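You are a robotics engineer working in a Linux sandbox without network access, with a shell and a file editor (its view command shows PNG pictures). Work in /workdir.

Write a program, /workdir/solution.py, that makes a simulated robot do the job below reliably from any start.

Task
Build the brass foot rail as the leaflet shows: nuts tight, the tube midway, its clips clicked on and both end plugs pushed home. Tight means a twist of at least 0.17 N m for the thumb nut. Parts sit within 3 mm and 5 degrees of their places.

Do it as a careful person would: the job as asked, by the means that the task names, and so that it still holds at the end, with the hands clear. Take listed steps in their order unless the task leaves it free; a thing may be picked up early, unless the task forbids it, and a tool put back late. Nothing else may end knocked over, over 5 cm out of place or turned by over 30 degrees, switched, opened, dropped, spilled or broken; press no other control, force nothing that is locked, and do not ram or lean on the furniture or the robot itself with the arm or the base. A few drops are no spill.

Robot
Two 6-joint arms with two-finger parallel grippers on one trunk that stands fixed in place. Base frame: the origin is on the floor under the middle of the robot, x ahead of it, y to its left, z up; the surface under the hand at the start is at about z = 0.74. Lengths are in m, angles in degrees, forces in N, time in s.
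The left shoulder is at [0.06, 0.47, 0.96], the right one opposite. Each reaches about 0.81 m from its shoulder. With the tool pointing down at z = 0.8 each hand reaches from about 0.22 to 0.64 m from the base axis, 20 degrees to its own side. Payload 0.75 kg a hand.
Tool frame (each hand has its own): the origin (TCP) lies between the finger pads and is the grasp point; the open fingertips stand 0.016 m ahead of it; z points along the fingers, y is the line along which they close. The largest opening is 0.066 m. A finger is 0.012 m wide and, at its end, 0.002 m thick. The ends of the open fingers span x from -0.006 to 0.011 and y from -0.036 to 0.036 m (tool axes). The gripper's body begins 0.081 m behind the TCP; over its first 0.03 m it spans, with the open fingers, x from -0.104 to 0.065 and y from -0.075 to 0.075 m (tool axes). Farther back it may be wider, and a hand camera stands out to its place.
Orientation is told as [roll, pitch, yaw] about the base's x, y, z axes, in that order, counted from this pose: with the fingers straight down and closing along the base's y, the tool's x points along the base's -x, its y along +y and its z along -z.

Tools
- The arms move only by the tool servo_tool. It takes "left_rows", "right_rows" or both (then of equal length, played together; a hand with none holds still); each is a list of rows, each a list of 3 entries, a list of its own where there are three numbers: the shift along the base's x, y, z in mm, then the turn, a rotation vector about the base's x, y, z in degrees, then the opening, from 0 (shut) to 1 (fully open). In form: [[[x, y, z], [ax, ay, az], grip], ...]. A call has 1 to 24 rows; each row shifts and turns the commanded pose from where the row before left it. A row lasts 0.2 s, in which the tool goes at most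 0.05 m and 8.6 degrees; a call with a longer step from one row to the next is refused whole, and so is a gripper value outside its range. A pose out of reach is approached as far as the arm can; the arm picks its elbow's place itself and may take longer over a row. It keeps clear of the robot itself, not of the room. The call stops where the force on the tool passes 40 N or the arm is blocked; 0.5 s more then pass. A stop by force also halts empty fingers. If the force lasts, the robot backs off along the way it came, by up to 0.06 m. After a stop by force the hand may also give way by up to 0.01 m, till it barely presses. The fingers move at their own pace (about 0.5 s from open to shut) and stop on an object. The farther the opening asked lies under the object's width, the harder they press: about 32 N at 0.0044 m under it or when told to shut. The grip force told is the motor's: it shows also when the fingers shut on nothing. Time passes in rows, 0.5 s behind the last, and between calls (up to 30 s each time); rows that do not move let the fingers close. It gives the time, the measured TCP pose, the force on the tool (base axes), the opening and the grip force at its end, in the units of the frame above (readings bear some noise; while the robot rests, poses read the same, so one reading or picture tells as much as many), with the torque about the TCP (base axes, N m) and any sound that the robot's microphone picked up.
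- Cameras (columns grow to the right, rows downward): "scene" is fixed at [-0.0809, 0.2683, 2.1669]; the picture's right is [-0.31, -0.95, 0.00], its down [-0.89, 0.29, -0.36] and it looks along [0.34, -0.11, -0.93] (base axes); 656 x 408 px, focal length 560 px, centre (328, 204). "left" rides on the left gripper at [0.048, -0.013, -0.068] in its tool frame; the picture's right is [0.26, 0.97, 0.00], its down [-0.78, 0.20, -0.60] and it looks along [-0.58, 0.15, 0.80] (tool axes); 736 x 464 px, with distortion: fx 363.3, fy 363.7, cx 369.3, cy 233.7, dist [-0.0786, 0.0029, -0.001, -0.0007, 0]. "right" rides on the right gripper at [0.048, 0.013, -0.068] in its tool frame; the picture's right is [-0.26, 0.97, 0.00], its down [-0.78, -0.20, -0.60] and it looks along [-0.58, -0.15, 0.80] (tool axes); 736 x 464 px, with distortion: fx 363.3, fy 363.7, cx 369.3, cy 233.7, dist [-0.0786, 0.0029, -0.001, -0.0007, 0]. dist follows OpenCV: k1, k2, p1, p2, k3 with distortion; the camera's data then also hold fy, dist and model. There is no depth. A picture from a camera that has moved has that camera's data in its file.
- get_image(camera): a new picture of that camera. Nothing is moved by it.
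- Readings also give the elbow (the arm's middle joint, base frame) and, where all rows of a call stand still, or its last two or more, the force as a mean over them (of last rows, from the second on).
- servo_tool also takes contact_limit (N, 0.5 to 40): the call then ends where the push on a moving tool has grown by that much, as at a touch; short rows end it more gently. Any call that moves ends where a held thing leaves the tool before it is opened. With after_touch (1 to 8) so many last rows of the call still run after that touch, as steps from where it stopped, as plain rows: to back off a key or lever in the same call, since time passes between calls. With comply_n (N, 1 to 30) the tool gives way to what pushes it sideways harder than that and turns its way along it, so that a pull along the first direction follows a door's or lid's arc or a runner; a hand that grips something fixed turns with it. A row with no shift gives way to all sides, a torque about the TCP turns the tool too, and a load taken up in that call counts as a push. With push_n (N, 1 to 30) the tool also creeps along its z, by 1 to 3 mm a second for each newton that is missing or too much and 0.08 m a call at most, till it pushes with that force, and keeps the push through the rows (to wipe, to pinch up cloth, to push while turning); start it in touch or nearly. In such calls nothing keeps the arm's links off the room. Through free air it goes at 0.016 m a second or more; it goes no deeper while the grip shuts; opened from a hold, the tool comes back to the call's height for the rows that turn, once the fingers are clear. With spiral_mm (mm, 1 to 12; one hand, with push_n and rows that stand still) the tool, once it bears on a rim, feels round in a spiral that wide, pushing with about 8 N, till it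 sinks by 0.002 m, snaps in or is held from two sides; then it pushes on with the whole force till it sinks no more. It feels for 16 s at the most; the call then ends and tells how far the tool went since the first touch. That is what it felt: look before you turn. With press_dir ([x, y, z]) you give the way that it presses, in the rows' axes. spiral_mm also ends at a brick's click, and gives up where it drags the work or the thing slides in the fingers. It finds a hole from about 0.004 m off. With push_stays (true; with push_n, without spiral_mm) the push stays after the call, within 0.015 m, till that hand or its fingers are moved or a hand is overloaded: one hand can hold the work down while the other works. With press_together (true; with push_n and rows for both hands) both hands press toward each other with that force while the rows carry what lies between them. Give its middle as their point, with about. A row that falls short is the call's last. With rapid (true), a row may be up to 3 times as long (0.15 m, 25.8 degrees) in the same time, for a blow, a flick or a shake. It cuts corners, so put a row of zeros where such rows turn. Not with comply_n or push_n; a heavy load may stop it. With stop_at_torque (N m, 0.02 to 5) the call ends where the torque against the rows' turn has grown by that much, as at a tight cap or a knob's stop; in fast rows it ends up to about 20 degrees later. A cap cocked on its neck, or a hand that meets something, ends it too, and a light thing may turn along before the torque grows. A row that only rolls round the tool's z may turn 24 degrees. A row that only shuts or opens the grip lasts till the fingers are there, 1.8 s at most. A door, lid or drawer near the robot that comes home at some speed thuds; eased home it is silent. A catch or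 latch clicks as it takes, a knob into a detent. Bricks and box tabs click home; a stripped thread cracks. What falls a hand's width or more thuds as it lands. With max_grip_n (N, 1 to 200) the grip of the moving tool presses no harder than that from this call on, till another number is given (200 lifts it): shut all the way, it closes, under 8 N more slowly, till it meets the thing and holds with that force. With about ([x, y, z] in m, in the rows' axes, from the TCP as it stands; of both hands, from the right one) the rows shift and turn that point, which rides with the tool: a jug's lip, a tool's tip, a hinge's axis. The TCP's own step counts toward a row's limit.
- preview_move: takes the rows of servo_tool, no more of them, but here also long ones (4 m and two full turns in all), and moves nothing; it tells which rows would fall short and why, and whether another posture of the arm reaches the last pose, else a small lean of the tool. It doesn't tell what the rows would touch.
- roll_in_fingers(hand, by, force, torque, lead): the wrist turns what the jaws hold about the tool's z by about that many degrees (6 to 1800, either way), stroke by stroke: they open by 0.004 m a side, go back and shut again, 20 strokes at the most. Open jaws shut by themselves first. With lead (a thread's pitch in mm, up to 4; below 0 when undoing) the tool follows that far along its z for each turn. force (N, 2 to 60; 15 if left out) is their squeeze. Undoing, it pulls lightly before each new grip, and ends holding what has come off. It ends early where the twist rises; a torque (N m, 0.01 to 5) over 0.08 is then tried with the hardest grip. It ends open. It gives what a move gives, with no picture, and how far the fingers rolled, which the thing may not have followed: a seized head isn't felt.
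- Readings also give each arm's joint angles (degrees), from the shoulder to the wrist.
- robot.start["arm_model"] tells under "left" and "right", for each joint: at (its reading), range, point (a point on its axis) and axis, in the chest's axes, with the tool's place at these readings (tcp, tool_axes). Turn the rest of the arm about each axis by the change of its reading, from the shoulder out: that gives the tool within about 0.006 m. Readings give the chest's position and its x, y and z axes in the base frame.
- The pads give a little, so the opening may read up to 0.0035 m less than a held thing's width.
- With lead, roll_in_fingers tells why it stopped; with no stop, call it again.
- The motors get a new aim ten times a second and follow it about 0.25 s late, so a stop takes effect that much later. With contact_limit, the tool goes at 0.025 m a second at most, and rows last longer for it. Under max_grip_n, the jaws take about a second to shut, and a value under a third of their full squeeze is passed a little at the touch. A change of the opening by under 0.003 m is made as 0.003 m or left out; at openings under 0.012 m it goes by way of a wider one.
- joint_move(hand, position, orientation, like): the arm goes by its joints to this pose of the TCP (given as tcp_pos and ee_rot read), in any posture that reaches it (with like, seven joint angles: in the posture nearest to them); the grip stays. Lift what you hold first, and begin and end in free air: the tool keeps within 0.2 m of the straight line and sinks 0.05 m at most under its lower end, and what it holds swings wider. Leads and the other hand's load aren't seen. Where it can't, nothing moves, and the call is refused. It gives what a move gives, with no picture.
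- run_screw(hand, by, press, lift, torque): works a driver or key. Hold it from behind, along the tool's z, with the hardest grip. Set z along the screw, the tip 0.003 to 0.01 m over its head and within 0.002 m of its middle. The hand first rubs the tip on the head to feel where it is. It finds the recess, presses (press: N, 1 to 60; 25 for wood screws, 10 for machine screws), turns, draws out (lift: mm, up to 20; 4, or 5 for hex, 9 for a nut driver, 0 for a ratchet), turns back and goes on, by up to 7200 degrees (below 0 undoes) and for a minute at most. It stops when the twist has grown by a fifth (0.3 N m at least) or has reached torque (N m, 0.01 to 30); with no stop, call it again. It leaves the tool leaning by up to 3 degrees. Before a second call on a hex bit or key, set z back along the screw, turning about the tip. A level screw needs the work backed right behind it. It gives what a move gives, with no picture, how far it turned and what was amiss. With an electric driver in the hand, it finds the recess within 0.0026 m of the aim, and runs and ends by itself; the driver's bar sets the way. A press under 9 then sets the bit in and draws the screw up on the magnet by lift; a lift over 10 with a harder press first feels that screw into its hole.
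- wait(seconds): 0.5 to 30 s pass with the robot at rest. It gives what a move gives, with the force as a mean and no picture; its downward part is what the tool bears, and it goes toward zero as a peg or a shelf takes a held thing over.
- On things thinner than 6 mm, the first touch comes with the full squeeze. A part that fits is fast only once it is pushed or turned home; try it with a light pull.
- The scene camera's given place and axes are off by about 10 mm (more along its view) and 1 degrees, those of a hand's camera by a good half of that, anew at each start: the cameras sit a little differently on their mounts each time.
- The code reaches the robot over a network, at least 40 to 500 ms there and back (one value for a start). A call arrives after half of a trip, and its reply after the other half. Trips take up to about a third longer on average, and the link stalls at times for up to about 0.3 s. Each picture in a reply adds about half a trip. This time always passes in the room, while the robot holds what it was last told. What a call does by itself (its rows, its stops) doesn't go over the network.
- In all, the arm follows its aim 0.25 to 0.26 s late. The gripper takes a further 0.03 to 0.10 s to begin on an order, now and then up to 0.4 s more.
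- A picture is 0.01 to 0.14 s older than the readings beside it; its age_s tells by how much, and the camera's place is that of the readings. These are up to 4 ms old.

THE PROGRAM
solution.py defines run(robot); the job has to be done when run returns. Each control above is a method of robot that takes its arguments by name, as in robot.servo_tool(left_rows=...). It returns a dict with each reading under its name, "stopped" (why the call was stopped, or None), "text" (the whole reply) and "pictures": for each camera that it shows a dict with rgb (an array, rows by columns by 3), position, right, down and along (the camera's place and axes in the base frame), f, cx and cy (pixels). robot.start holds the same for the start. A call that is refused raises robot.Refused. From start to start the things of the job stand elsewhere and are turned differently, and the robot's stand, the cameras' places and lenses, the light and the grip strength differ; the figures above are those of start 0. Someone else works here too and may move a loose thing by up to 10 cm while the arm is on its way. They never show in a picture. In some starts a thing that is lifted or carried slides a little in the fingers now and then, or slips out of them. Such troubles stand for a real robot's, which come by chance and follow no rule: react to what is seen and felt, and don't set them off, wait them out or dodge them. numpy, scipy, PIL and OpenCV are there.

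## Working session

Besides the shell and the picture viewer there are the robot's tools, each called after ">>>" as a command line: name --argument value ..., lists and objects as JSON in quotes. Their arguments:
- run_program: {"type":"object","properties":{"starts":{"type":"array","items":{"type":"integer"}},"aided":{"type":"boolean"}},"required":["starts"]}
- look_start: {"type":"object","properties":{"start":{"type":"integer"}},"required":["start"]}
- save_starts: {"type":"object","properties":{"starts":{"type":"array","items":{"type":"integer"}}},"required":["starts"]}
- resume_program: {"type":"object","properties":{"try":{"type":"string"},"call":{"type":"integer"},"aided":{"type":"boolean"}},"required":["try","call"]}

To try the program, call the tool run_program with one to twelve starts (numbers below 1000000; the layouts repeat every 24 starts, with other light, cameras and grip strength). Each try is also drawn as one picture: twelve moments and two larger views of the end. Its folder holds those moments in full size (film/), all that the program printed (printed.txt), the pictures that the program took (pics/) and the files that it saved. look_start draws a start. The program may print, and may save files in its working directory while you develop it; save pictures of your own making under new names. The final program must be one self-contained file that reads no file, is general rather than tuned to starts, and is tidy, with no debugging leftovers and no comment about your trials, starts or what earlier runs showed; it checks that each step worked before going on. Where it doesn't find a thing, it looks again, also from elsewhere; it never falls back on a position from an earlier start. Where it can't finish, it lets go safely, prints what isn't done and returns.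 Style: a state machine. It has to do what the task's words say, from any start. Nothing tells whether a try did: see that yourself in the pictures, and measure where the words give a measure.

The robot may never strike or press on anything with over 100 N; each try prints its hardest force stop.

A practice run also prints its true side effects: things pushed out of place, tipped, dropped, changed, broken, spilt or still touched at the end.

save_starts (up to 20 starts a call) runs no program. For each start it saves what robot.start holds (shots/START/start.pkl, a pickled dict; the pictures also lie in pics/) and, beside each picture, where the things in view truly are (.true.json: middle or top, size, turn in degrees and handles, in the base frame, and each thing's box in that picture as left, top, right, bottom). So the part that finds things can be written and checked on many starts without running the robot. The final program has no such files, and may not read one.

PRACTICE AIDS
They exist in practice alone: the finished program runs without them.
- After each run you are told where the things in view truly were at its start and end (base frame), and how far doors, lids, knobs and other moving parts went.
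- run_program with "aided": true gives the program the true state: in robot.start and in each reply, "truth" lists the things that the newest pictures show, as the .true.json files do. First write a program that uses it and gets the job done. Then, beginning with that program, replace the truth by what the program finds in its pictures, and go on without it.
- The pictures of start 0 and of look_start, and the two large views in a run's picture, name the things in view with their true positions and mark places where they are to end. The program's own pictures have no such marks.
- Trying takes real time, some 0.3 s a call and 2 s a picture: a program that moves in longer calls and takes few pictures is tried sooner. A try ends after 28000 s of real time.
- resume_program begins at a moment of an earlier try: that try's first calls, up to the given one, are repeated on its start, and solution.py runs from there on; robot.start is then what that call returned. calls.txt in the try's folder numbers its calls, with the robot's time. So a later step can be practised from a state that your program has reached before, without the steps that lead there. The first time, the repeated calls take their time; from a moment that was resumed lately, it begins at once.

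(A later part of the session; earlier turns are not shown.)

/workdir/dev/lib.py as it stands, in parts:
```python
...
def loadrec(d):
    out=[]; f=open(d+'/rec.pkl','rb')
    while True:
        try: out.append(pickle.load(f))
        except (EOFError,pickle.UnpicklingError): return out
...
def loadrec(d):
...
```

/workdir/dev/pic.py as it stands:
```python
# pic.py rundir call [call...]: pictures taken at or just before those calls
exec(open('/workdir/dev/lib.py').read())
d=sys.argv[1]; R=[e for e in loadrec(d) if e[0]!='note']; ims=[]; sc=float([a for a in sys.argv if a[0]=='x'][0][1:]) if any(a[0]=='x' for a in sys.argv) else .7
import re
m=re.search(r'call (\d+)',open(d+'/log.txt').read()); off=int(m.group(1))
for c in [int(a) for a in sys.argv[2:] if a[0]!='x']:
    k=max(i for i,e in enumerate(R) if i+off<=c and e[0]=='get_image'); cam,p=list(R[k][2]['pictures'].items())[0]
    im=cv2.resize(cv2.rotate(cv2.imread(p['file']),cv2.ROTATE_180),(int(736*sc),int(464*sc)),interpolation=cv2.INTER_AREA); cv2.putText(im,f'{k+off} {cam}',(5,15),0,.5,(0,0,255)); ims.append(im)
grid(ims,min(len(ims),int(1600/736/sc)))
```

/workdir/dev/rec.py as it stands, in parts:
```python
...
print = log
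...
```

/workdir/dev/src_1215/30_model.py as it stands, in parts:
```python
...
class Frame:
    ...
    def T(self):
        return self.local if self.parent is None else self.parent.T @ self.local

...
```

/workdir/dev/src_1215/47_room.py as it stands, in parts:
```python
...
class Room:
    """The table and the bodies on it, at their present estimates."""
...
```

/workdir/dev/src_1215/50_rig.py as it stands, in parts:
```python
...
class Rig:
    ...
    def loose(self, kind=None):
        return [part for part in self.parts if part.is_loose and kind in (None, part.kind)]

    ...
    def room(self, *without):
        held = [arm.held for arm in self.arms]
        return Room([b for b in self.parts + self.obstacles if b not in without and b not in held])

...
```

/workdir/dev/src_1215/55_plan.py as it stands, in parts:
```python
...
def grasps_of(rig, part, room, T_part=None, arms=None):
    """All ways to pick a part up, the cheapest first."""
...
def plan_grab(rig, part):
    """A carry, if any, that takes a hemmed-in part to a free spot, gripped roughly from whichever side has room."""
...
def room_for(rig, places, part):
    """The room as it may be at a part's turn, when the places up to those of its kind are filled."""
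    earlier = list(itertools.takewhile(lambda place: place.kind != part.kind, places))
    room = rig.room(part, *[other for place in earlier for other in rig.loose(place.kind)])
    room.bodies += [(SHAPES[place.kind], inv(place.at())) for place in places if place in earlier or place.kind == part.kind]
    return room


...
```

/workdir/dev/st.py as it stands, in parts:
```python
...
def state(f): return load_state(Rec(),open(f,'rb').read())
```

```bash
cd /workdir && cat src/55_plan.py
```

```text
# ---------------------------------------------------------------- choosing grasps

class Hold:
    """A way to hold a part: the pads' place on it, the line of closing, and the tool's lean about that line."""

    def __init__(self, point, closing, width, lean, cost=0.0, beyond=0.0):
        ahead = -EY if closing[2] else -EZ
        R = np.c_[np.cross(closing, ahead), closing, ahead] @ turn(EY * lean * DEG)
        self.tool = pose(np.array(point) * MM - R @ (PAD + EZ * beyond * MM), R)
        self.lean, self.width = lean, width * MM
        self.opening = min(self.width + 0.016, Arm.OPENING)
        self.cost, self.rough = cost + min((lean / 45) ** 2, 2), False


def holds_for(kind, upright=True):
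    leans = [0] + [s * a for a in (12, 24, 33, 40, 46, 51, *(() if upright else range(60, 181, 15))) for s in BOTH]
    spots = {"block": [((x, 0, 10), EY, 50, abs(x) / 40, 0) for x in (0, 20, -20, 40, -40)],
             "bracket": [((0, 0, 30.5), EX, 23.6, 0, 0)],
             "clip": [((0, 0, 14), EY, 56, 0, 0), ((0, 0, 9.7), EX, 23.6, 0.5, 23.7)],
             "plug": [((0, 0, 31), EY, 38, 0, 0)],
             "nut": [((0, 0, 8.5), EY, 21.6, 0, 0)]}[kind]
    if not upright:
        spots += {"block": [((x, 0, 9), EZ, 18, 2 + abs(x) / 40, 12) for x in (0, 30, -30)],
                  "bracket": [((x, 0, 2.4), EY, 40, 3, 0) for x in (35, -35)],
                  "clip": [((0, 0, 31.8), EZ, 4.9, 3, 4)],
                  "nut": [((0, 0, 2.8), EY, 21.6, 0.3, 0), ((0, 0, 6), EZ, 12, 3, 2)]}.get(kind, [])
    return [Hold(point, closing, width, lean, cost, beyond) for point, closing, width, cost, beyond in spots for lean in leans]


def backed(T, distance):
    return shifted(T, -T[:3, 2] * distance)


def crowding(room, poses, width, least=2 * MM, least_body=0.0):
    """A cost for the hand's nearness to things at these poses; infinite if it would touch."""
    fingers = min(room.finger_gap(T, width, table=False) for T in poses)
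    body = min(room.body_gap(T) for T in poses)
    if fingers < least or body < least_body:
        return np.inf
    return 2 * max(1 - fingers / 0.008, 0) + max(1 - body / 0.012, 0)


def best_reach(arm, room, kind, T_part, hold, out=EZ * 0.04, opening=None, planning=True):
    """The cheapest tool pose, and its cost, by which an arm holds a part at this pose and draws it out."""
    options, opening = [], opening or hold.opening
    margins = (2 * MM, 0.0) if planning else (0.0, -3 * MM)
    for like in likenesses(kind):
        T = T_part @ like @ hold.tool
        cost = strain(arm, T, planning) if T[2, 2] < 0.5 else np.inf
        if cost < np.inf and carry(T, FINGER_SKIN + FINGER_SIDE * opening / 2)[:, 2].min() > TABLE_Z - 3 * MM + margins[0]:
            options.append((cost + 0.3 * sum(strain(arm, near, planning) for near in (shifted(T, out), backed(T, 0.055))), T))
    best = np.inf, None
    for cost, T in sorted(options, key=lambda option: option[0]):
        if cost >= best[0]:
            break
        cost += crowding(room, [T], opening, *margins)
        if cost < best[0]:
            cost += crowding(room, [backed(T, 0.012), backed(T, 0.025), backed(T, 0.05), shifted(T, out / 2)], opening, *margins) / 2
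            best = min(best, (cost, T), key=lambda option: option[0])
    return best


class Place:
    """Where a part belongs. It goes in against its own z, meets its seat `clear` from home, and is let go `short` of it.

    It counts as in its seat up to `most` from home.
    """

    def __init__(self, rig, kind, home, clear=0.0, short=0.0, most=2.5 * MM, host=None):
        self.rig, self.kind, self.home, self.host = rig, kind, home, host
        self.clear, self.short, self.most = clear, short, most
        self.part, self.finished, self.tries, self.turns, self.sank = None, False, 0, 0.0, False

    @property
    def base(self):
        """What the part sits on, if that is there; else the board."""
        return self.host.part if self.host and self.host.part else self.rig.board

    def at(self, out=0.0):
        """The part's pose that far from home."""
        base = self.base.T if self.base is self.rig.board else self.base.T @ inv(self.host.home)
        return base @ self.home @ pose(EZ * out)

    @property
    def axis(self):
        return self.at()[:3, 2]

    def reach(self, arm, room, hold, planning=True):
        return best_reach(arm, room, self.kind, self.at(self.short), hold, self.axis * (self.clear - self.short + 0.024),
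                          self.opening(hold), planning)

    def opening(self, hold):
        return min(hold.opening, hold.width + (0.007 if self.kind == "nut" else 0.013))

    def fill(self, part):
        self.part, self.tries, self.turns, self.finished = part, 0, 0.0, self.kind in ("block", "bracket")
        part.put(inv(self.base.T) @ self.at(self.short), [0.6, 0.6, 0.6, 0.3, 0.3, 0.3], self.base)

    def miss(self, part):
        """How far a part is from home, along the place's axes, and by what angle it is off."""
        T = inv(self.at()) @ part.T
        return T[:3, 3], angle_between(T[:3, 2], EZ) if self.kind in ROUND else norm(turn_of(T[:3, :3]))


def lay_out(rig):
    """The places of all parts, in the leaflet's order."""
    blocks = [Place(rig, "block", pose((s * PAIR_X, 0, BLOCK_Z)), STUD_TOP - BLOCK_Z) for s in BOTH]
    brackets = [Place(rig, "bracket", pose((s * PAIR_X, 0, BRACKET_Z)), STUD_TOP - BRACKET_Z) for s in BOTH]
    nuts = [Place(rig, "nut", pose((x, 0, PLATE_Z)), STUD_TOP - PLATE_Z, THREAD_Z - PLATE_Z + MM, 12 * MM) for x in STUD_X]
    tube = Place(rig, "tube", pose((0, 0, AXIS_Z - TUBE_RADIUS)))
    clips = [Place(rig, "clip", pose((s * PAIR_X, 0, AXIS_Z - CLIP_AXIS)), CLIP_AXIS, 4 * MM, 8 * MM, bracket)
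             for s, bracket in zip(BOTH, brackets)]
    plugs = [Place(rig, "plug", pose((s * (TUBE_HALF - SPIGOT), 0, AXIS_Z), turn(EY * s * np.pi / 2)),
                   SPIGOT, 7 * MM, 23 * MM, tube) for s in BOTH]
    return blocks + brackets + nuts + [tube] + clips + plugs


class Leg:
    """One carry: the part, the arm, its hold, the tool's pose at the grasp, and where it is put down, if not fitted."""

    def __init__(self, cost, part, arm, hold, grasp=None, rest=None):
        self.cost, self.part, self.arm, self.hold, self.grasp, self.rest = cost, part, arm, hold, grasp, rest


def hold_cost(rig, arm, hold):
    """A hold grows dearer with each setback that it has met."""
    return hold.cost + 0.7 * rig.failed.count((arm, hold.lean, hold.width))


def cheapest(legs, count=1):
    return sorted((leg for leg in legs if leg.cost < np.inf), key=lambda leg: leg.cost)[:count]


def grasps_of(rig, part, room, T_part=None, arms=None):
    """All ways to pick a part up, the cheapest first."""
    T_part, legs = part.T if T_part is None else T_part, []
    for arm, hold in itertools.product(arms or rig.arms, holds_for(part.kind, T_part[2, 2] > 0.9)):
        cost, T = best_reach(arm, room, part.kind, T_part, hold)
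        legs.append(Leg(cost + hold_cost(rig, arm, hold), part, arm, hold, T))
    return cheapest(legs, len(legs))


def plan_leg(rig, place):
    """The next carry that brings some loose part toward a place, or None. One that lies in the place comes first."""
    in_the_way = [part for part in rig.ready(place.kind) if norm(part.p - place.at()[:3, 3]) < 1.5 * part.shape.radius + 0.01
                  and part.p[2] > TABLE_Z + 0.01]
    parts, room, endings = in_the_way or rig.ready(place.kind), rig.room(*in_the_way), {}
    grasps = [leg for part in parts for leg in grasps_of(rig, part, rig.room(part))]

    def ending(arm, hold):
        key = arm, hold.tool.tobytes()
        if key not in endings:
            endings[key] = place.reach(arm, room, hold)[0] + hold_cost(rig, arm, hold)
        return endings[key]

    legs = cheapest(Leg(leg.cost + ending(leg.arm, leg.hold), leg.part, leg.arm, leg.hold, leg.grasp) for leg in grasps)
    if not legs or legs[0].cost > 6:
        takers = cheapest((Leg(ending(arm, hold), None, arm, hold) for arm in rig.arms for hold in holds_for(place.kind)), 60)
        for part in parts:
            steep = [leg for leg in grasps if leg.part is part and abs(leg.hold.lean) < 55]
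            legs += plan_relay(rig, steep, takers, rig.room(part), 0.0115)
    for part in () if cheapest(legs) else parts:
        legs += plan_turning(rig, [leg for leg in grasps if leg.part is part]) or plan_grab(rig, part)
    return (cheapest(legs) or [None])[0]


def plan_relay(rig, grasps, takers, later_room, margin, tip=UPRIGHT):
    """The best carry, if any, that puts a part down, tipped as given, where one of the takers can pick it up."""
    if not grasps or not takers:
        return []
    part, relays = grasps[0].part, []
    room = rig.room(part)

    def least(legs, room, rest):
        best = np.inf, None
        for leg in legs:
            if leg.cost < best[0]:
                best = min(best, (leg.cost + best_reach(leg.arm, room, part.kind, rest, leg.hold)[0], leg), key=lambda pair: pair[0])
        return best

    for rest in resting_places(rig, part, [room, later_room], margin, grasps[0].arm, takers[0].arm, tip):
        cost, leg = least(grasps, room, rest)
        if leg is not None:
            relays += cheapest([Leg(3 + cost + least(takers, later_room, rest)[0], part, leg.arm, leg.hold, leg.grasp, rest)])
        if len(relays) >= 15:
            break
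    return cheapest(relays)


def plan_turning(rig, grasps):
    """A carry, if any, that lets a fallen part drop upright on a free spot, or at least lays it there nearer to upright."""
    if not grasps:
        return []
    part, arm = grasps[0].part, grasps[0].arm
    grasps = [leg for leg in grasps if leg.arm is arm]
    for tip in LEANS[part.kind] + TIPS[part.kind] + [(180, 0, 0)] * (part.kind == "nut"):
        holds = [hold for hold in holds_for(part.kind, False) if 30 < norm(tip) - abs(hold.lean) < 65]
        takers = grasps if tip in LEANS[part.kind] else cheapest((Leg(hold.cost, None, arm, hold) for hold in holds), 20)
        R = turn(np.array(tip) * DEG)
        level = [leg for leg in grasps if min((R @ like[:3, :3] @ leg.hold.tool[:3, 2])[2] for like in likenesses(part.kind)) < -0.55]
        legs = plan_relay(rig, level, takers, rig.room(part), 0.029, tip)
        if legs:
            return legs
    return []


def plan_grab(rig, part):
    """A carry, if any, that takes a hemmed-in part to a free spot, gripped roughly from whichever side has room."""
    room, grabs = rig.room(part), []
    for yaw, lean, (aside, rise) in itertools.product(range(0, 360, 15), range(-48, 49, 12), ((0, 3), (0, 7), (5, 3), (-5, 3))):
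        frame = flat_pose(*carry(part.T, part.shape.middle), yaw * DEG)
        across = carry(inv(frame) @ part.T, part.shape.hull)[:, 1] / MM
        hold = Hold((aside, (across.max() + across.min()) / 2, rise), EY, np.ptp(across), lean, (abs(aside) + rise) / 4)
        hold.tool, hold.opening, hold.rough = inv(part.T) @ frame @ hold.tool, hold.width + 0.008, True
        for arm in rig.arms if hold.opening < Arm.OPENING else ():
            cost, T = best_reach(arm, room, None, part.T, hold)
            grabs.append(Leg(cost + hold_cost(rig, arm, hold), part, arm, hold, T))
    takers = [Leg(hold.cost, None, arm, hold) for arm in rig.arms for hold in holds_for(part.kind, False)]
    return plan_relay(rig, cheapest(grabs, 12), cheapest(takers, len(takers)), room, 0.029, turn_of(part.T[:3, :3]) / DEG)


def surely_table(rig, point):
    """Whether a point is well within the table top that surrounds the clamped board."""
    return bool((np.abs(point - rig.board.p)[:2] < (0.265, 0.52)).all())


def footprint(part, T):
    """Points under a part at pose T, a little over what it lies on."""
    points = carry(T, part.shape.hull)
    points[:, 2] = points[:, 2].min() + 0.012
    return thin_out(points, 4 * MM)


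def resting_places(rig, part, rooms, margin, giver, taker, tip=UPRIGHT):
    """Free poses on the table or the board's middle, those first that both arms reach best."""
    spots = [np.array([x, y, TABLE_Z]) for x in rig.board.p[0] + np.arange(-0.26, 0.1, 0.0125) for y in np.arange(-0.48, 0.49, 0.03)]
    spots = [spot for spot in spots if surely_table(rig, spot)]
    spots += [] if any(tip) else [carry(rig.board.T, (0, y, BOARD_TOP)) for y in (-0.02, 0.02)]

    def awkwardness(spot):
        far = [norm((spot - arm.linkage.shoulder)[:2]) for arm in (giver, taker)]
        return sum(((d - 0.45) / 0.15) ** 2 for d in far) + 0.2 * norm(spot - part.p)

    stance = lying(part.kind, tip, -TABLE_Z)
    points, count = footprint(part, stance), 0
    for spot in sorted(spots, key=awkwardness):
        for yaw in range(0, 360 if any(tip) else 1 if part.kind in ROUND else 180, 30):
            T = flat_pose(*spot, yaw * DEG)
            if all(room.gap_to(carry(T, points), table=False) > margin for room in rooms):
                count += 1
                yield T @ stance
        if count > 250:
            return


def room_for(rig, places, part):
    """The room as it may be at a part's turn, when the places up to those of its kind are filled."""
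    earlier = list(itertools.takewhile(lambda place: place.kind != part.kind, places))
    room = rig.room(part, *[other for place in earlier for other in rig.loose(place.kind)])
    room.bodies += [(SHAPES[place.kind], inv(place.at())) for place in places if place in earlier or place.kind == part.kind]
    return room


# ---------------------------------------------------------------- drawing parts nearer

FINGERTIP = np.array([[-1, 0, 16], [9, 0, 16]]) * MM
HOLES = {"nut": [(0, 0, 0.012)], "block": [(s * 0.05, 0, 0.0181) for s in BOTH], "bracket": [(s * 0.05, 0, 0.0047) for s in BOTH]}


class Drag:
    """Drawing a part over the table by the shut fingertips' corner, set in one of its holes."""

    def __init__(self, cost, part, arm, hole, poses, end):
        self.cost, self.part, self.arm, self.hole, self.poses, self.end = cost, part, arm, hole, poses, end


def best_hook(arm, room, point, stances, easiest=30):
    """Of some (swing, lean, flip) in degrees, the cheapest to set the fingertips' corner in a hole: cost, pose, stance."""
    bearing, best = np.arctan2(*(point - arm.linkage.shoulder)[1::-1]), (np.inf, None, None)
    for stance in stances:
        swing, lean, flip = np.array(stance) * DEG
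        R = turn(EZ * (bearing + swing)) @ turn(-EY * lean) @ turn(EZ * flip) @ TOOL_DOWN
        corners = FINGERTIP @ R.T
        T = pose(point - EZ * 1.5 * MM - corners[corners[:, 2].argmin()], R)
        cost = strain(arm, T) + 0.3 * strain(arm, backed(T, 0.055)) + 0.2 * abs(lean - easiest * DEG) + 0.1 * abs(swing)
        if cost < best[0]:
            best = min(best, (cost + crowding(room, [T], 0, 0.5 * MM), T, stance), key=lambda hook: hook[0])
    return best


def trailed(T, hole, step):
    """A part's pose after its hole is drawn on by a small step; the rest of it trails behind."""
    point = carry(T, hole)
    swing = np.cross(unit((point - T[:3, 3]) * [1, 1, 0]), step) / 0.08 * (hole[0] != 0)
    return pose(point + step, turn(swing)) @ pose(-point) @ T


def plan_drag(rig, part):
    """The best way to draw an upright part to where it can be picked up, or None."""
    room, points, drags = rig.room(part), footprint(part, np.eye(4)), []
    least_gap = min(room.gap_to(carry(part.T, points), False) - 2 * MM, 4 * MM)
    changes = np.array(list(itertools.product((0, -5, 5), (0, -3, 3), (0,))))
    for arm, hole in itertools.product(rig.arms, HOLES.get(part.kind, ()) if part.stands_on_table else ()):
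        first = best_hook(arm, room, carry(part.T, hole), itertools.product(range(-60, 61, 10), range(18, 50, 3), (0, 180)))
        for heading in yaw_of(rig.board.T) + np.arange(0, 360, 15) * DEG if first[0] < np.inf else ():
            T, hooks, step = part.T, [first], turn(EZ * heading) @ EX * 0.01
            for count in range(1, 24):
                T = trailed(T, hole, step)
                if room.gap_to(carry(T, points), False) < least_gap or not surely_table(rig, T[:3, 3]):
                    break
                hooks.append(best_hook(arm, room, carry(T, hole), hooks[-1][2] + changes))
                cost = max(hook[0] for hook in hooks) + 0.1 * count
                if cost >= min([drag.cost for drag in drags] + [np.inf]):
                    break
                if count % 2 == 0:
                    drags += [Drag(cost + leg.cost, part, arm, hole, [hook[1] for hook in hooks], T)
                              for leg in grasps_of(rig, part, room, T, [arm])[:1]]
    return (cheapest(drags) or [None])[0]


def plan_clearing(rig, places):
    """A carry or a drag that brings a part out of where the rail would stand in the way of picking it up."""
    blocked = []
    for part in rig.ready():
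        if part.kind != "tube":
            later = room_for(rig, places, part)
            cost = min([leg.cost for leg in grasps_of(rig, part, later)] + [np.inf])
            if cost > 4:
                grasps = grasps_of(rig, part, rig.room(part))
                blocked.append((grasps[0].cost if grasps else np.inf, cost, part, grasps, later))
    for now, cost, part, grasps, later in sorted(blocked, key=lambda entry: entry[0]):
        drag = plan_drag(rig, part) if now > 5.5 else None
        if drag is not None and drag.cost < now + 2:
            return drag
        if now < cost - 1:
            takers = [Leg(hold.cost, None, grasps[0].arm, hold) for hold in holds_for(part.kind)]
            for leg in plan_relay(rig, [leg for leg in grasps if abs(leg.hold.lean) < 55], cheapest(takers, 15), later, 0.029):
                return leg
    return None
```

```bash
cd /workdir && export OMP_NUM_THREADS=1 && python3 - <<'E'
exec(open('/workdir/dev/lib.py').read())
R=[e for e in loadrec('runs/037_start122') if e[0]!='note']
last=None
for i,(n,a,r) in enumerate(R):
    for t in r.get('truth',[]):
        if t['name']=='end plug' and t['centre'][1]>-.15 and t['centre'][0]>.53:
            k=(tuple(t['centre']),t['tilt'])
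            if k!=last: print(i,k,'prev seen',locals().get('seen')); last=k
            seen=i
E
grep -n "^==\|clearing\|gone\|new plug\|^leg" runs/037_start122/log.txt | cut -c1-170 | head -90
```

```text
0 ((0.581, -0.042, 0.762), 0) prev seen None
38 ((0.588, -0.076, 0.758), 82) prev seen 37
1:== find_board  call 0 clock 0 cpu 1 n 62
10:  new plug 1 0.64 [583.66 -30.67 762.49] [-0. -0.  1.] [([0.581, -0.042, 0.762], -64.0, 0, [0.74, 0.785])]
16:  new plug 1 0.69 [ 461.09 -350.2   762.49] [-0. -0.  1.] [([0.449, -0.358, 0.762], -28.0, 0, [0.74, 0.785])]
17:== find_parts  call 23 clock 30 cpu 7 n 158
18:== clear  call 23 clock 30 cpu 8 n 158
19:clearing Leg plug [ 0.58 -0.03  0.74] right 5.0
25:== recover  call 38 clock 58 cpu 11 n 158
26:== find_parts  call 38 clock 58 cpu 11 n 158
28:  new plug 1 0.59 [595.45 -64.24 756.75] [ 0.1  -0.99  0.13] [([0.588, -0.076, 0.758], -18.0, 82, [0.732, 0.785])]
29:  gone clip [0.67 0.51 0.74] 0.0 0.34901962
49:  new plug 3 0.55 [594.68 -64.42 757.43] [ 0.13 -0.98  0.15] [([0.588, -0.076, 0.758], -18.0, 82, [0.732, 0.785])]
56:== clear  call 57 clock 96 cpu 19 n 170
57:clearing Drag nut [0.58 0.14 0.74] left 1.6
61:== find_parts  call 70 clock 130 cpu 32 n 170
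62:== clear  call 70 clock 130 cpu 32 n 170
63:== fetch block0 call 70 clock 130 cpu 34 n 170
64:leg block [0.32 0.46 0.74] left 40 50 4.6 None
71:== insert block0 call 77 clock 143 cpu 36 n 170
86:== fetch block1 call 93 clock 167 cpu 37 n 170
87:leg block [0.5  0.39 0.74] left 0 50 0.6 None
94:== insert block1 call 100 clock 177 cpu 38 n 170
109:== fetch bracket2 call 111 clock 194 cpu 39 n 170
110:leg bracket [ 0.46 -0.22  0.74] right -24 24 0.8 None
117:== insert bracket2 call 119 clock 207 cpu 40 n 170
132:== fetch bracket3 call 130 clock 221 cpu 42 n 170
133:leg bracket [ 0.34 -0.25  0.74] right 12 24 3.3 [ 0.25 -0.06  0.74]
144:== fetch bracket3 call 144 clock 242 cpu 44 n 170
145:leg bracket [ 0.25 -0.06  0.74] left 0 24 0.2 None
152:== insert bracket3 call 152 clock 257 cpu 46 n 170
176:== fetch nut4 call 176 clock 289 cpu 48 n 170
177:leg nut [0.39 0.02 0.74] left -24 22 0.9 None
184:== insert nut4 call 184 clock 303 cpu 51 n 170
198:== tighten nut4 call 200 clock 322 cpu 53 n 170
236:== fetch nut5 call 305 clock 516 cpu 56 n 170
237:leg nut [0.27 0.2  0.74] left 0 22 0.0 None
244:== insert nut5 call 316 clock 531 cpu 58 n 170
258:== tighten nut5 call 327 clock 545 cpu 60 n 170
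287:== fetch nut6 call 380 clock 690 cpu 61 n 170
288:leg nut [ 0.28 -0.01  0.74] left 0 22 0.1 None
295:== insert nut6 call 390 clock 703 cpu 63 n 170
309:== tighten nut6 call 401 clock 718 cpu 64 n 170
339:== fetch nut7 call 464 clock 873 cpu 66 n 170
340:leg nut [0.61 0.16 0.75] left -165 22 9.0 [0.5  0.36 0.75]
351:== fetch nut7 call 482 clock 904 cpu 70 n 170
352:leg nut [0.5  0.36 0.75] left 135 22 8.1 [0.5  0.39 0.75]
364:== fetch nut7 call 496 clock 930 cpu 73 n 170
365:leg nut [0.5  0.39 0.75] left -60 22 6.8 [0.5  0.39 0.75]
376:== find_parts nut7 call 514 clock 965 cpu 83 n 170
379:== clear nut7 call 516 clock 969 cpu 83 n 170
380:== fetch nut7 call 516 clock 969 cpu 84 n 170
381:leg nut [0.5  0.39 0.74] left 0 22 3.2 [0.29 0.   0.74]
392:== fetch nut7 call 534 clock 998 cpu 87 n 170
393:leg nut [0.29 0.   0.74] right -12 22 0.2 None
400:== insert nut7 call 543 clock 1016 cpu 88 n 170
414:== tighten nut7 call 558 clock 1035 cpu 90 n 170
454:== recover nut7 call 636 clock 1236 cpu 93 n 170
455:== find_parts nut7 call 636 clock 1236 cpu 93 n 170
456:== clear nut7 call 636 clock 1236 cpu 93 n 170
457:== fetch nut7 call 636 clock 1236 cpu 96 n 170
458:leg nut [ 0.52 -0.11  0.8 ] right -180 22 10.0 [ 0.4  -0.18  0.75]
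469:== fetch nut7 call 651 clock 1268 cpu 101 n 170
470:leg nut [ 0.4  -0.18  0.75] right 135 22 7.7 [ 0.42 -0.18  0.75]
482:== fetch nut7 call 668 clock 1297 cpu 105 n 170
483:leg nut [ 0.42 -0.18  0.75] right -51 22 3.8 None
490:== insert nut7 call 679 clock 1315 cpu 107 n 170
513:== tighten nut7 call 697 clock 1339 cpu 111 n 170
545:== lay tube8 call 757 clock 1487 cpu 114 n 170
553:== fetch clip9 call 776 clock 1513 cpu 118 n 170
554:leg clip [0.67 0.51 0.74] left -12 24 4.4 [0.27 0.   0.74]
565:== fetch clip9 call 792 clock 1544 cpu 120 n 170
566:leg clip [0.27 0.   0.74] right 24 56 1.1 None
573:== insert clip9 call 800 clock 1558 cpu 122 n 170
587:== snap clip9 call 811 clock 1574 cpu 125 n 170
595:== fetch clip10 call 823 clock 1591 cpu 126 n 170
596:leg clip [0.43 0.22 0.74] left -12 24 2.7 None
603:== insert clip10 call 836 clock 1610 cpu 127 n 170
617:== snap clip10 call 848 clock 1626 cpu 130 n 170
624:== fetch plug11 call 858 clock 1638 cpu 130 n 170
626:leg plug [ 0.46 -0.35  0.74] right 0 38 0.4 None
633:== insert plug11 call 869 clock 1653 cpu 132 n 170
649:== fetch plug12 call 885 clock 1674 cpu 134 n 170
652:== recover plug12 call 888 clock 1678 cpu 135 n 170
653:== find_parts plug12 call 888 clock 1678 cpu 135 n 170
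667:  new plug 3 0.5 [594.82 -64.47 758.28] [ 0.12 -0.98  0.15] [([0.588, -0.076, 0.758], -18.0, 82, [0.732, 0.785])]
668:== clear plug12 call 896 clock 1691 cpu 140 n 176
669:== fetch plug12 call 896 clock 1691 cpu 141 n 176
672:== recover plug12 call 899 clock 1697 cpu 142 n 176
673:== find_parts plug12 call 899 clock 1697 cpu 142 n 176
689:  new plug 3 0.52 [594.84 -64.37 758.07] [ 0.12 -0.98  0.15] [([0.588, -0.076, 0.758], -18.0, 82, [0.732, 0.785])]
690:== clear plug12 call 907 clock 1710 cpu 148 n 176
```

```bash
cd /workdir && export OMP_NUM_THREADS=1 && sed -n 17,28p runs/037_start122/log.txt | cut -c1-200; python3 dev/pic.py runs/037_start122 26 37 38 48 53 56 x.7; python3 - <<'E'
exec(open('/workdir/dev/lib.py').read())
R=[e for e in loadrec('runs/037_start122') if e[0]!='note']
for i in range(23,40):
    n,a,r=R[i]
    print(i,n,round(r.get('clock',0),1),r.get('right_tcp_pos'),r.get('right_ee_rot'),r.get('right_gripper_width'),r.get('right_wrist_force'),r.get('heard'),r.get('stopped'))
E
```

```text
== find_parts  call 23 clock 30 cpu 7 n 158
== clear  call 23 clock 30 cpu 8 n 158
clearing Leg plug [ 0.58 -0.03  0.74] right 5.0
  approach plug right 0.69 [ 1.6   0.11 -0.01 -0.   -0.    0.  ]
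  at [-0.78 -0.21 -0.86  0.15  0.39 -0.41]
  width 0.0364 [-0.4   0.47 -0.29  0.28  0.19 -0.07]
  STOP stopped in row 6 (right hand): the held thing left the tool; the commanded pose is now the measured one
clear: the plug slipped out of the fingers
== recover  call 38 clock 58 cpu 11 n 158
== find_parts  call 38 clock 58 cpu 11 n 158
search ['plug']
  new plug 1 0.59 [595.45 -64.24 756.75] [ 0.1  -0.99  0.13] [([0.588, -0.076, 0.758], -18.0, 82, [0.732, 0.785])]
23 get_image 0 None None None None None None
24 servo_tool 35.5 [0.5114, -0.3504, 0.9949] [-3.8, 0.0, -36.1] 0.066 [-7.2, -1.9, -2.5] None None
25 servo_tool 41.0 [0.5671, -0.1176, 0.8523] [-13.6, 24.2, 147.5] 0.0541 [-10.9, -10.2, -0.5] None None
26 servo_tool 42.9 [0.5527, -0.0552, 0.8237] [2.3, 32.6, -167.1] 0.0541 [-10.8, -11.0, 2.2] None None
27 get_image 0 None None None None None None
28 servo_tool 44.8 [0.5687, -0.0512, 0.7936] [2.7, 32.3, -166.7] 0.0541 [-11.5, -11.9, 3.1] None None
29 servo_tool 46.0 [0.5699, -0.0504, 0.7936] [2.5, 32.4, -167.1] 0.0541 [-8.6, -9.1, 3.0] None None
30 servo_tool 47.1 [0.5671, -0.0542, 0.7884] [3.0, 31.4, -167.1] 0.0541 [-4.8, -4.5, 1.5] None None
31 servo_tool 48.3 [0.5704, -0.0532, 0.7895] [2.9, 32.2, -166.7] 0.0541 [-8.2, -7.9, 1.9] None None
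32 servo_tool 49.5 [0.5829, -0.0515, 0.7728] [2.7, 31.9, -167.2] 0.0541 [-13.7, -12.8, 3.0] None None
33 servo_tool 50.6 [0.5834, -0.0506, 0.7742] [2.2, 31.9, -167.7] 0.0541 [-8.7, -10.4, 2.6] None None
34 servo_tool 51.8 [0.5819, -0.0503, 0.7741] [2.9, 32.0, -167.1] 0.0541 [0.0, -0.3, 3.4] None None
35 servo_tool 53.0 [0.5802, -0.0503, 0.7696] [2.7, 31.8, -166.9] 0.0541 [6.1, 5.4, 1.0] None None
36 servo_tool 54.2 [0.5804, -0.0496, 0.7717] [2.4, 31.6, -167.7] 0.0541 [-11.1, -12.5, 2.0] None None
37 servo_tool 55.8 [0.5808, -0.0489, 0.7722] [2.3, 31.8, -167.4] 0.0364 [-5.4, -4.7, 1.9] None None
38 servo_tool 57.8 [0.583, -0.049, 0.8228] [2.6, 32.8, -167.1] 0.0 [-4.3, -5.0, 0.2] None stopped in row 6 (right hand): the held thing left the tool; the commanded pose is now the measured one
39 joint_move 58.6 [0.583, -0.0489, 0.8229] [2.6, 32.8, -167.1] 0.0 [-5.2, -5.1, -0.3] None None
```

View /workdir/v/a.png

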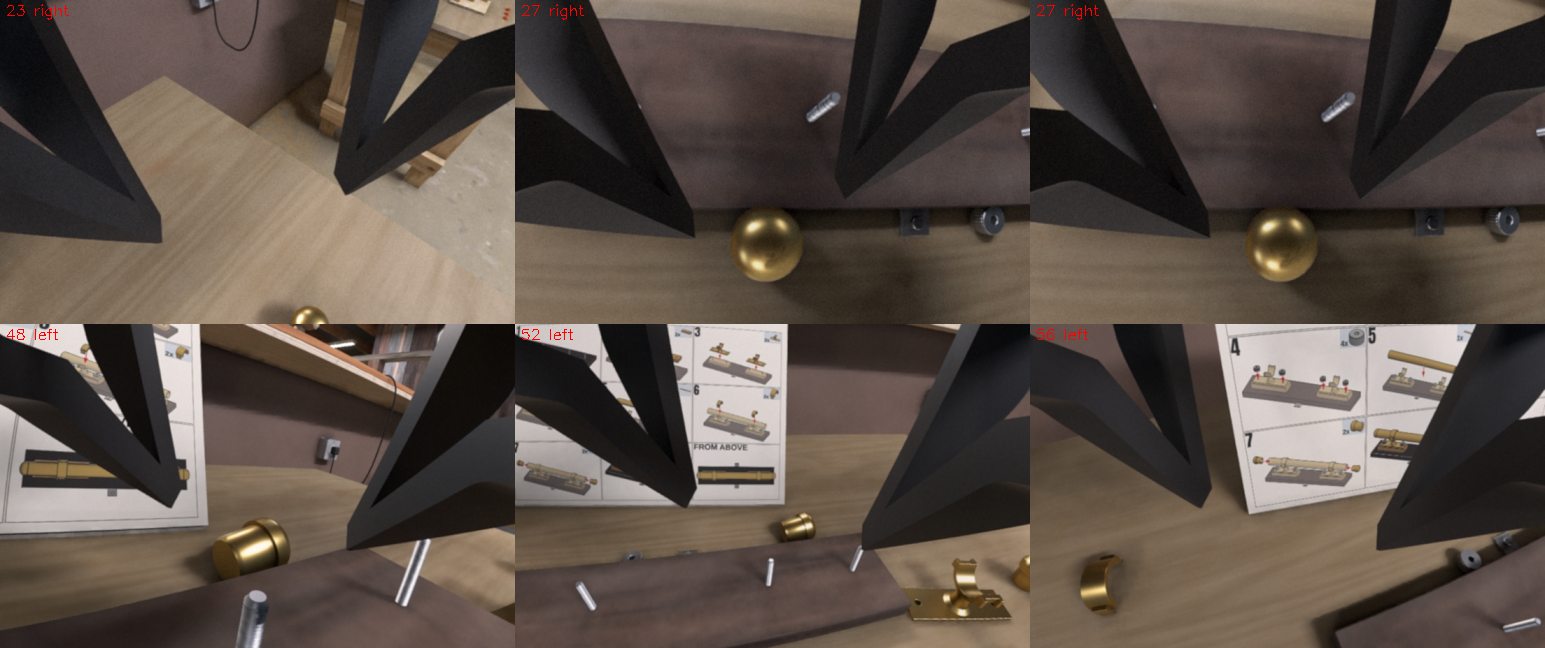

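```bash
cd /workdir && export OMP_NUM_THREADS=1 && cat > dev/t63.py <<'E'
exec(open('/workdir/dev/st.py').read())
for n in (57,896):
    job,st=state(f'runs/037_start122/state_{n}.pkl'); rig=job.rig
    p=[p for p in rig.loose('plug') if p.p[1]>-.2][0]; print(n,st,p.p,p.T[:3,2],p.sure,p.merit)
    g=grasps_of(rig,p,rig.room(p)); print(' grasps',[(l.arm.name[0],l.hold.lean,round(l.cost,1)) for l in g[:8]])
    g=grasps_of(rig,p,Room([])); print(' free grasps',[(l.arm.name[0],l.hold.lean,round(l.cost,1)) for l in g[:8]])
    g=grasps_of(rig,p,room_for(rig,job.places,p)); print(' later grasps',[(l.arm.name[0],l.hold.lean,round(l.cost,1)) for l in g[:8]])
    t=time.time(); g=plan_grab(rig,p); print(' grab',[(l.arm.name[0],l.hold.lean,l.hold.width,round(l.cost,1),l.rest[:3,3]) for l in g],time.time()-t)
E
python3 dev/t63.py; sed -n 1,50p src/12_kit.py; cat src/40_kin.py | head -90
```

```text
57 clear [ 0.59 -0.04  0.75] [ 0.13 -0.98  0.15] True 0.6
 grasps []
 free grasps [('r', 40, 1.6), ('r', -40, 1.6), ('r', -46, 1.7), ('r', 46, 1.7), ('r', -51, 1.9), ('r', 51, 1.9), ('r', 33, 2.5), ('r', -60, 2.6)]
 later grasps []
 grab [('r', -36, np.float64(0.04742658670032033), np.float64(7.6), array([ 0.25, -0.06,  0.75]))] 5.096536636352539
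896 fetch [ 0.59 -0.04  0.75] [ 0.12 -0.98  0.15] True 0.10304070875100357
 grasps []
 free grasps [('r', 40, 1.6), ('r', -40, 1.7), ('r', -46, 1.7), ('r', 46, 1.7), ('r', -51, 2.0), ('r', 51, 2.0), ('r', -75, 2.2), ('r', -33, np.float64(2.5))]
 later grasps []
 grab [] 0.5172457695007324

BOTH = (-1, 1)


def board_shape():
    stud = [(0, 19.9), (2.85, 19.9), (2.85, 58.4), (2.15, 59.7), (0, 59.7)]
    return Shape([(box((-229.8, 229.8), (-54.8, 54.8), (0, 19.9)), WALNUT)]
                 + [(lathe(stud, at=(x, 0, 0), sides=16), STEEL) for x in (-185, -85, 85, 185)]
                 + [(box((-12, 12), (s * 54.8, s * 77), (0, 1.5)), STEEL) for s in BOTH], step=1.51)


def block_shape():
    return Shape([(box((-70, 70), (-24.9, 24.9), (0, 18.1)), OAK)] + [hole(3.7, s * 50, 18.1) for s in BOTH])


def bracket_shape():
    post = [(0, 4.7), (16, 4.7), (10.6, 8.5), (10.6, 29.6), (0, 29.6)]
    return Shape([(box((-64, 64), (-19.9, 19.9), (0, 4.7)), BRASS), (lathe(post, sides=24), BRASS),
                  (ring(19.4, 24.4, -11.8, 11.8, at=(0, 0, 52), axis="x", span=(180, 360), sides=16), BRASS)]
                 + [(box((s * 8.2, s * 11.8), (t * 23.4, t * 27.7), (41.5, 51.9)), BRASS) for s in BOTH for t in BOTH]
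                 + [hole(3.6, s * 50, 4.7) for s in BOTH])


def nut_shape():
    """Its knurled wall mirrors what is round it, so only its faces have a colour of their own."""
    wall = [(0, 0.02), (10.85, 0.02), (11.1, 1.5), (11.1, 10.5), (10.85, 11.98), (0, 11.98)]
    return Shape([(ring(0, 10.85, z, z + 0.02, sides=24), STEEL) for z in (11.98, 0)]
                 + [(lathe(wall, sides=24), ANY), hole(3.5, 0, 12), hole(3.5, 0, 0)])


def tube_shape():
    return Shape([(ring(16.5, 19, -220, 220, at=(0, 0, 19), axis="x", sides=48), BRASS)], step=3.01)


def clip_shape():
    return Shape([(ring(19.7, 24.6, -11.8, 11.8, at=(0, 0, 9.7), axis="x", span=(0, 180), sides=16), BRASS)]
                 + [(box((-7.3, 7.3), (s * 23.4, s * 28), (0, 17.4)), BRASS) for s in BOTH])


def plug_shape():
    dome = [(19 * np.cos(a), 35.2 + 9.8 * np.sin(a)) for a in np.linspace(0, np.pi / 2, 7)]
    return Shape([(lathe([(0, 0), (14.15, 0), (15.6, 3), (15.6, 26.7), (19, 26.7)] + dome), BRASS)])


def finger_shape(side):
    cuts = [(15.2, -1.05, 8.95, 8.95, 1.16, -0.27, -0.27), (-18.8, -12.4, 15.4, 16, 15.7, 2.7, 3.4),
            (-45, -25, 30, 30, 22, 4, 4), (-62, -25, 32, 32, 24, 4, 4)]
    sections = [[(back, side * pad_back, z), (pad_front, side * pad, z), (front, side * outer, z), (back, side * outer, z)]
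                for z, back, pad_front, front, outer, pad_back, pad in cuts]
    return Shape([(loft(sections), BLACK)], exact_above=-17)

# ---------------------------------------------------------------- the arms' geometry

class Linkage:
    """Waist, shoulder, elbow, forearm roll, wrist pitch, tool roll; all zero points the arm up."""

    LOW = np.array([-170, -85, 20, -150, -100, -168]) * DEG
    HIGH = np.array([170, 79.5, 155, 150, 123, 168]) * DEG
    LEEWAY = np.array([3, 1, 6, 10, 1, 5]) * DEG

    def __init__(self, description, chest):
        points = np.array(description["point"]) + chest
        self.shoulder = points[1]
        self.upper, self.fore = norm(points[3] - points[1]), norm(points[5] - points[3])
        self.hand = norm(np.array(description["tcp"]) + chest - points[5])

    def chain(self, q):
        """The tool's pose, and each joint's axis and a point on it."""
        R, p, axes, points = np.eye(3), self.shoulder, [], []
        for angle, axis, length in zip(q, (EZ, EY, EY, EZ, EY, EZ), (0, self.upper, self.fore, 0, self.hand, 0)):
            axes.append(R @ axis)
            points.append(p)
            R = R @ turn(axis * angle)
            p = p + R[:, 2] * length
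        return pose(p, R), np.array(axes), np.array(points)

    def forward(self, q):
        return self.chain(q)[0]

    def jacobian(self, q):
        T, axes, points = self.chain(q)
        return np.c_[np.cross(axes, T[:3, 3] - points), axes].T

    def stretch(self, T):
        """How far the wrist is from the shoulder."""
        return norm(T[:3, 3] - T[:3, 2] * self.hand - self.shoulder)

    def inverse(self, T):
        wrist = T[:3, 3] - T[:3, 2] * self.hand - self.shoulder
        a, b = self.upper, self.fore
        elbow = np.arccos(np.clip((wrist @ wrist - a * a - b * b) / (2 * a * b), -1, 1))
        shoulder = np.arctan2(np.hypot(*wrist[:2]), wrist[2]) - np.arctan2(b * np.sin(elbow), a + b * np.cos(elbow))
        waist = np.arctan2(wrist[1], wrist[0])
        R = (turn(EZ * waist) @ turn(EY * (shoulder + elbow))).T @ T[:3, :3]
        return np.array([waist, shoulder, elbow, np.arctan2(R[1, 2], R[0, 2]),
                         np.arccos(np.clip(R[2, 2], -1, 1)), np.arctan2(R[2, 1], -R[2, 0])])

    def weight_moments(self, q):
        """For each joint, the lever by which the hand's weight turns it."""
        T, axes, points = self.chain(q)
        lever = T[:3, 3] - 0.11 * T[:3, 2] - points
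        return axes[:, 1] * lever[:, 0] - axes[:, 0] * lever[:, 1]
```

>>> save_starts --starts '[1020,1021,1022,1023,1024,1025,1026,1027,1028,1029,1030,1031,1032,1033,1034,1035,1036,1037,1038,1039]'

```text
shots/1020: start.pkl, pics/000_scene.true.json, pics/000_right.true.json, pics/000_left.true.json
shots/1021: start.pkl, pics/000_scene.true.json, pics/000_right.true.json, pics/000_left.true.json
shots/1022: start.pkl, pics/000_scene.true.json, pics/000_right.true.json, pics/000_left.true.json
shots/1023: start.pkl, pics/000_scene.true.json, pics/000_right.true.json, pics/000_left.true.json
shots/1024: start.pkl, pics/000_scene.true.json, pics/000_right.true.json, pics/000_left.true.json
shots/1025: start.pkl, pics/000_scene.true.json, pics/000_right.true.json, pics/000_left.true.json
shots/1026: start.pkl, pics/000_scene.true.json, pics/000_right.true.json, pics/000_left.true.json
shots/1027: start.pkl, pics/000_scene.true.json, pics/000_right.true.json, pics/000_left.true.json
shots/1028: start.pkl, pics/000_scene.true.json, pics/000_right.true.json, pics/000_left.true.json
shots/1029: start.pkl, pics/000_scene.true.json, pics/000_right.true.json, pics/000_left.true.json
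shots/1030: start.pkl, pics/000_scene.true.json, pics/000_right.true.json, pics/000_left.true.json
shots/1031: start.pkl, pics/000_scene.true.json, pics/000_right.true.json, pics/000_left.true.json
shots/1032: start.pkl, pics/000_scene.true.json, pics/000_right.true.json, pics/000_left.true.json
shots/1033: start.pkl, pics/000_scene.true.json, pics/000_right.true.json, pics/000_left.true.json
shots/1034: start.pkl, pics/000_scene.true.json, pics/000_right.true.json, pics/000_left.true.json
shots/1035: start.pkl, pics/000_scene.true.json, pics/000_right.true.json, pics/000_left.true.json
shots/1036: start.pkl, pics/000_scene.true.json, pics/000_right.true.json, pics/000_left.true.json
shots/1037: start.pkl, pics/000_scene.true.json, pics/000_right.true.json, pics/000_left.true.json
shots/1038: start.pkl, pics/000_scene.true.json, pics/000_right.true.json, pics/000_left.true.json
shots/1039: start.pkl, pics/000_scene.true.json, pics/000_right.true.json, pics/000_left.true.json
```

>>> save_starts --starts '[1040,1041,1042,1043,1044,1045,1046,1047,1048,1049,1050,1051,1052,1053,1054,1055,1056,1057,1058,1059]'

```text
shots/1040: start.pkl, pics/000_scene.true.json, pics/000_right.true.json, pics/000_left.true.json
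shots/1041: start.pkl, pics/000_scene.true.json, pics/000_right.true.json, pics/000_left.true.json
shots/1042: start.pkl, pics/000_scene.true.json, pics/000_right.true.json, pics/000_left.true.json
shots/1043: start.pkl, pics/000_scene.true.json, pics/000_right.true.json, pics/000_left.true.json
shots/1044: start.pkl, pics/000_scene.true.json, pics/000_right.true.json, pics/000_left.true.json
shots/1045: start.pkl, pics/000_scene.true.json, pics/000_right.true.json, pics/000_left.true.json
shots/1046: start.pkl, pics/000_scene.true.json, pics/000_right.true.json, pics/000_left.true.json
shots/1047: start.pkl, pics/000_scene.true.json, pics/000_right.true.json, pics/000_left.true.json
shots/1048: start.pkl, pics/000_scene.true.json, pics/000_right.true.json, pics/000_left.true.json
shots/1049: start.pkl, pics/000_scene.true.json, pics/000_right.true.json, pics/000_left.true.json
shots/1050: start.pkl, pics/000_scene.true.json, pics/000_right.true.json, pics/000_left.true.json
shots/1051: start.pkl, pics/000_scene.true.json, pics/000_right.true.json, pics/000_left.true.json
shots/1052: start.pkl, pics/000_scene.true.json, pics/000_right.true.json, pics/000_left.true.json
shots/1053: start.pkl, pics/000_scene.true.json, pics/000_right.true.json, pics/000_left.true.json
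shots/1054: start.pkl, pics/000_scene.true.json, pics/000_right.true.json, pics/000_left.true.json
shots/1055: start.pkl, pics/000_scene.true.json, pics/000_right.true.json, pics/000_left.true.json
shots/1056: start.pkl, pics/000_scene.true.json, pics/000_right.true.json, pics/000_left.true.json
shots/1057: start.pkl, pics/000_scene.true.json, pics/000_right.true.json, pics/000_left.true.json
shots/1058: start.pkl, pics/000_scene.true.json, pics/000_right.true.json, pics/000_left.true.json
shots/1059: start.pkl, pics/000_scene.true.json, pics/000_right.true.json, pics/000_left.true.json
```

>>> save_starts --starts '[1060,1061,1062,1063,1064,1065,1066,1067,1068,1069,1070,1071,1072,1073,1074,1075,1076,1077,1078,1079]'

```text
shots/1060: start.pkl, pics/000_scene.true.json, pics/000_right.true.json, pics/000_left.true.json
shots/1061: start.pkl, pics/000_scene.true.json, pics/000_right.true.json, pics/000_left.true.json
shots/1062: start.pkl, pics/000_scene.true.json, pics/000_right.true.json, pics/000_left.true.json
shots/1063: start.pkl, pics/000_scene.true.json, pics/000_right.true.json, pics/000_left.true.json
shots/1064: start.pkl, pics/000_scene.true.json, pics/000_right.true.json, pics/000_left.true.json
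shots/1065: start.pkl, pics/000_scene.true.json, pics/000_right.true.json, pics/000_left.true.json
shots/1066: start.pkl, pics/000_scene.true.json, pics/000_right.true.json, pics/000_left.true.json
shots/1067: start.pkl, pics/000_scene.true.json, pics/000_right.true.json, pics/000_left.true.json
shots/1068: start.pkl, pics/000_scene.true.json, pics/000_right.true.json, pics/000_left.true.json
shots/1069: start.pkl, pics/000_scene.true.json, pics/000_right.true.json, pics/000_left.true.json
shots/1070: start.pkl, pics/000_scene.true.json, pics/000_right.true.json, pics/000_left.true.json
shots/1071: start.pkl, pics/000_scene.true.json, pics/000_right.true.json, pics/000_left.true.json
shots/1072: start.pkl, pics/000_scene.true.json, pics/000_right.true.json, pics/000_left.true.json
shots/1073: start.pkl, pics/000_scene.true.json, pics/000_right.true.json, pics/000_left.true.json
shots/1074: start.pkl, pics/000_scene.true.json, pics/000_right.true.json, pics/000_left.true.json
shots/1075: start.pkl, pics/000_scene.true.json, pics/000_right.true.json, pics/000_left.true.json
shots/1076: start.pkl, pics/000_scene.true.json, pics/000_right.true.json, pics/000_left.true.json
shots/1077: start.pkl, pics/000_scene.true.json, pics/000_right.true.json, pics/000_left.true.json
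shots/1078: start.pkl, pics/000_scene.true.json, pics/000_right.true.json, pics/000_left.true.json
shots/1079: start.pkl, pics/000_scene.true.json, pics/000_right.true.json, pics/000_left.true.json
```

```bash
cd /workdir && python3 - <<'E'
import glob,json,re
for f in sorted(glob.glob('shots/1???/pics/000_scene.json')):
    d=json.load(open(f))
    if d['along'][2]>-.85: print(f[6:10],[round(v,2) for v in d['position']],[round(v,2) for v in d['along']],round(d['f']))
E
grep -h "from above" runs/03[4-7]_start*/log.txt | python3 -c "
import sys,re,collections
D=collections.defaultdict(list)
for l in sys.stdin:
    for k,v in re.findall(r\"'(\w+)', ([\d.]+)\",l): D[k].append(float(v))
for k in D: print(k,sorted(D[k])[:12])"; sed -n 1,140p src/30_model.py | grep -n "def \|class " 
```

```text
1011 [0.11, -0.74, 1.49] [0.36, 0.67, -0.65] 506
1015 [0.32, 0.9, 1.14] [0.25, -0.91, -0.32] 515
1031 [0.03, -0.59, 1.96] [0.25, 0.48, -0.84] 560
1038 [0.34, 0.81, 1.46] [0.1, -0.73, -0.68] 375
1040 [-0.0, -0.89, 1.84] [0.36, 0.62, -0.7] 529
1041 [0.21, 0.96, 1.17] [0.16, -0.91, -0.37] 554
1045 [0.01, -0.32, 1.64] [0.41, 0.4, -0.82] 472
1053 [0.26, 0.91, 1.44] [0.17, -0.77, -0.61] 419
1057 [-0.01, -0.9, 1.86] [0.29, 0.59, -0.75] 560
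1059 [-0.23, -0.61, 1.92] [0.48, 0.43, -0.77] 560
1061 [0.04, 0.97, 1.85] [0.23, -0.6, -0.76] 550
1073 [-0.18, -0.58, 1.92] [0.45, 0.44, -0.78] 560
1074 [-0.3, 0.5, 1.9] [0.51, -0.4, -0.76] 560
leaflet [0.44, 0.5, 0.69, 0.69, 0.69, 0.69, 0.71, 0.74, 0.76, 0.8, 0.8, 0.8]
tube [0.23, 0.38, 0.45, 0.46, 0.47, 0.47, 0.48, 0.48, 0.48, 0.48, 0.48, 0.49]
board [0.61, 0.62, 0.64, 0.64, 0.65, 0.66, 0.67, 0.68, 0.68, 0.69, 0.7, 0.71]
4:class Frame:
9:    def __init__(self, model, size=6, shape=None):
15:    def put(self, base, spread, parent=None):
23:    def loosen(self, spread):
27:    def loosen_along(self, shift):
31:    def local(self):
35:    def T(self):
39:    def p(self):
42:    def slopes(self, points, directions):
53:class Outline:
56:    def __init__(self, picture, body, others, spacing):
84:    def drop_hidden(self, probes, others):
101:    def suits(self, k, shifts, pace):
112:    def found(self):
118:    def now(self):
122:    def slopes(self, normal):
133:def cast(bodies, eye, rays):
```

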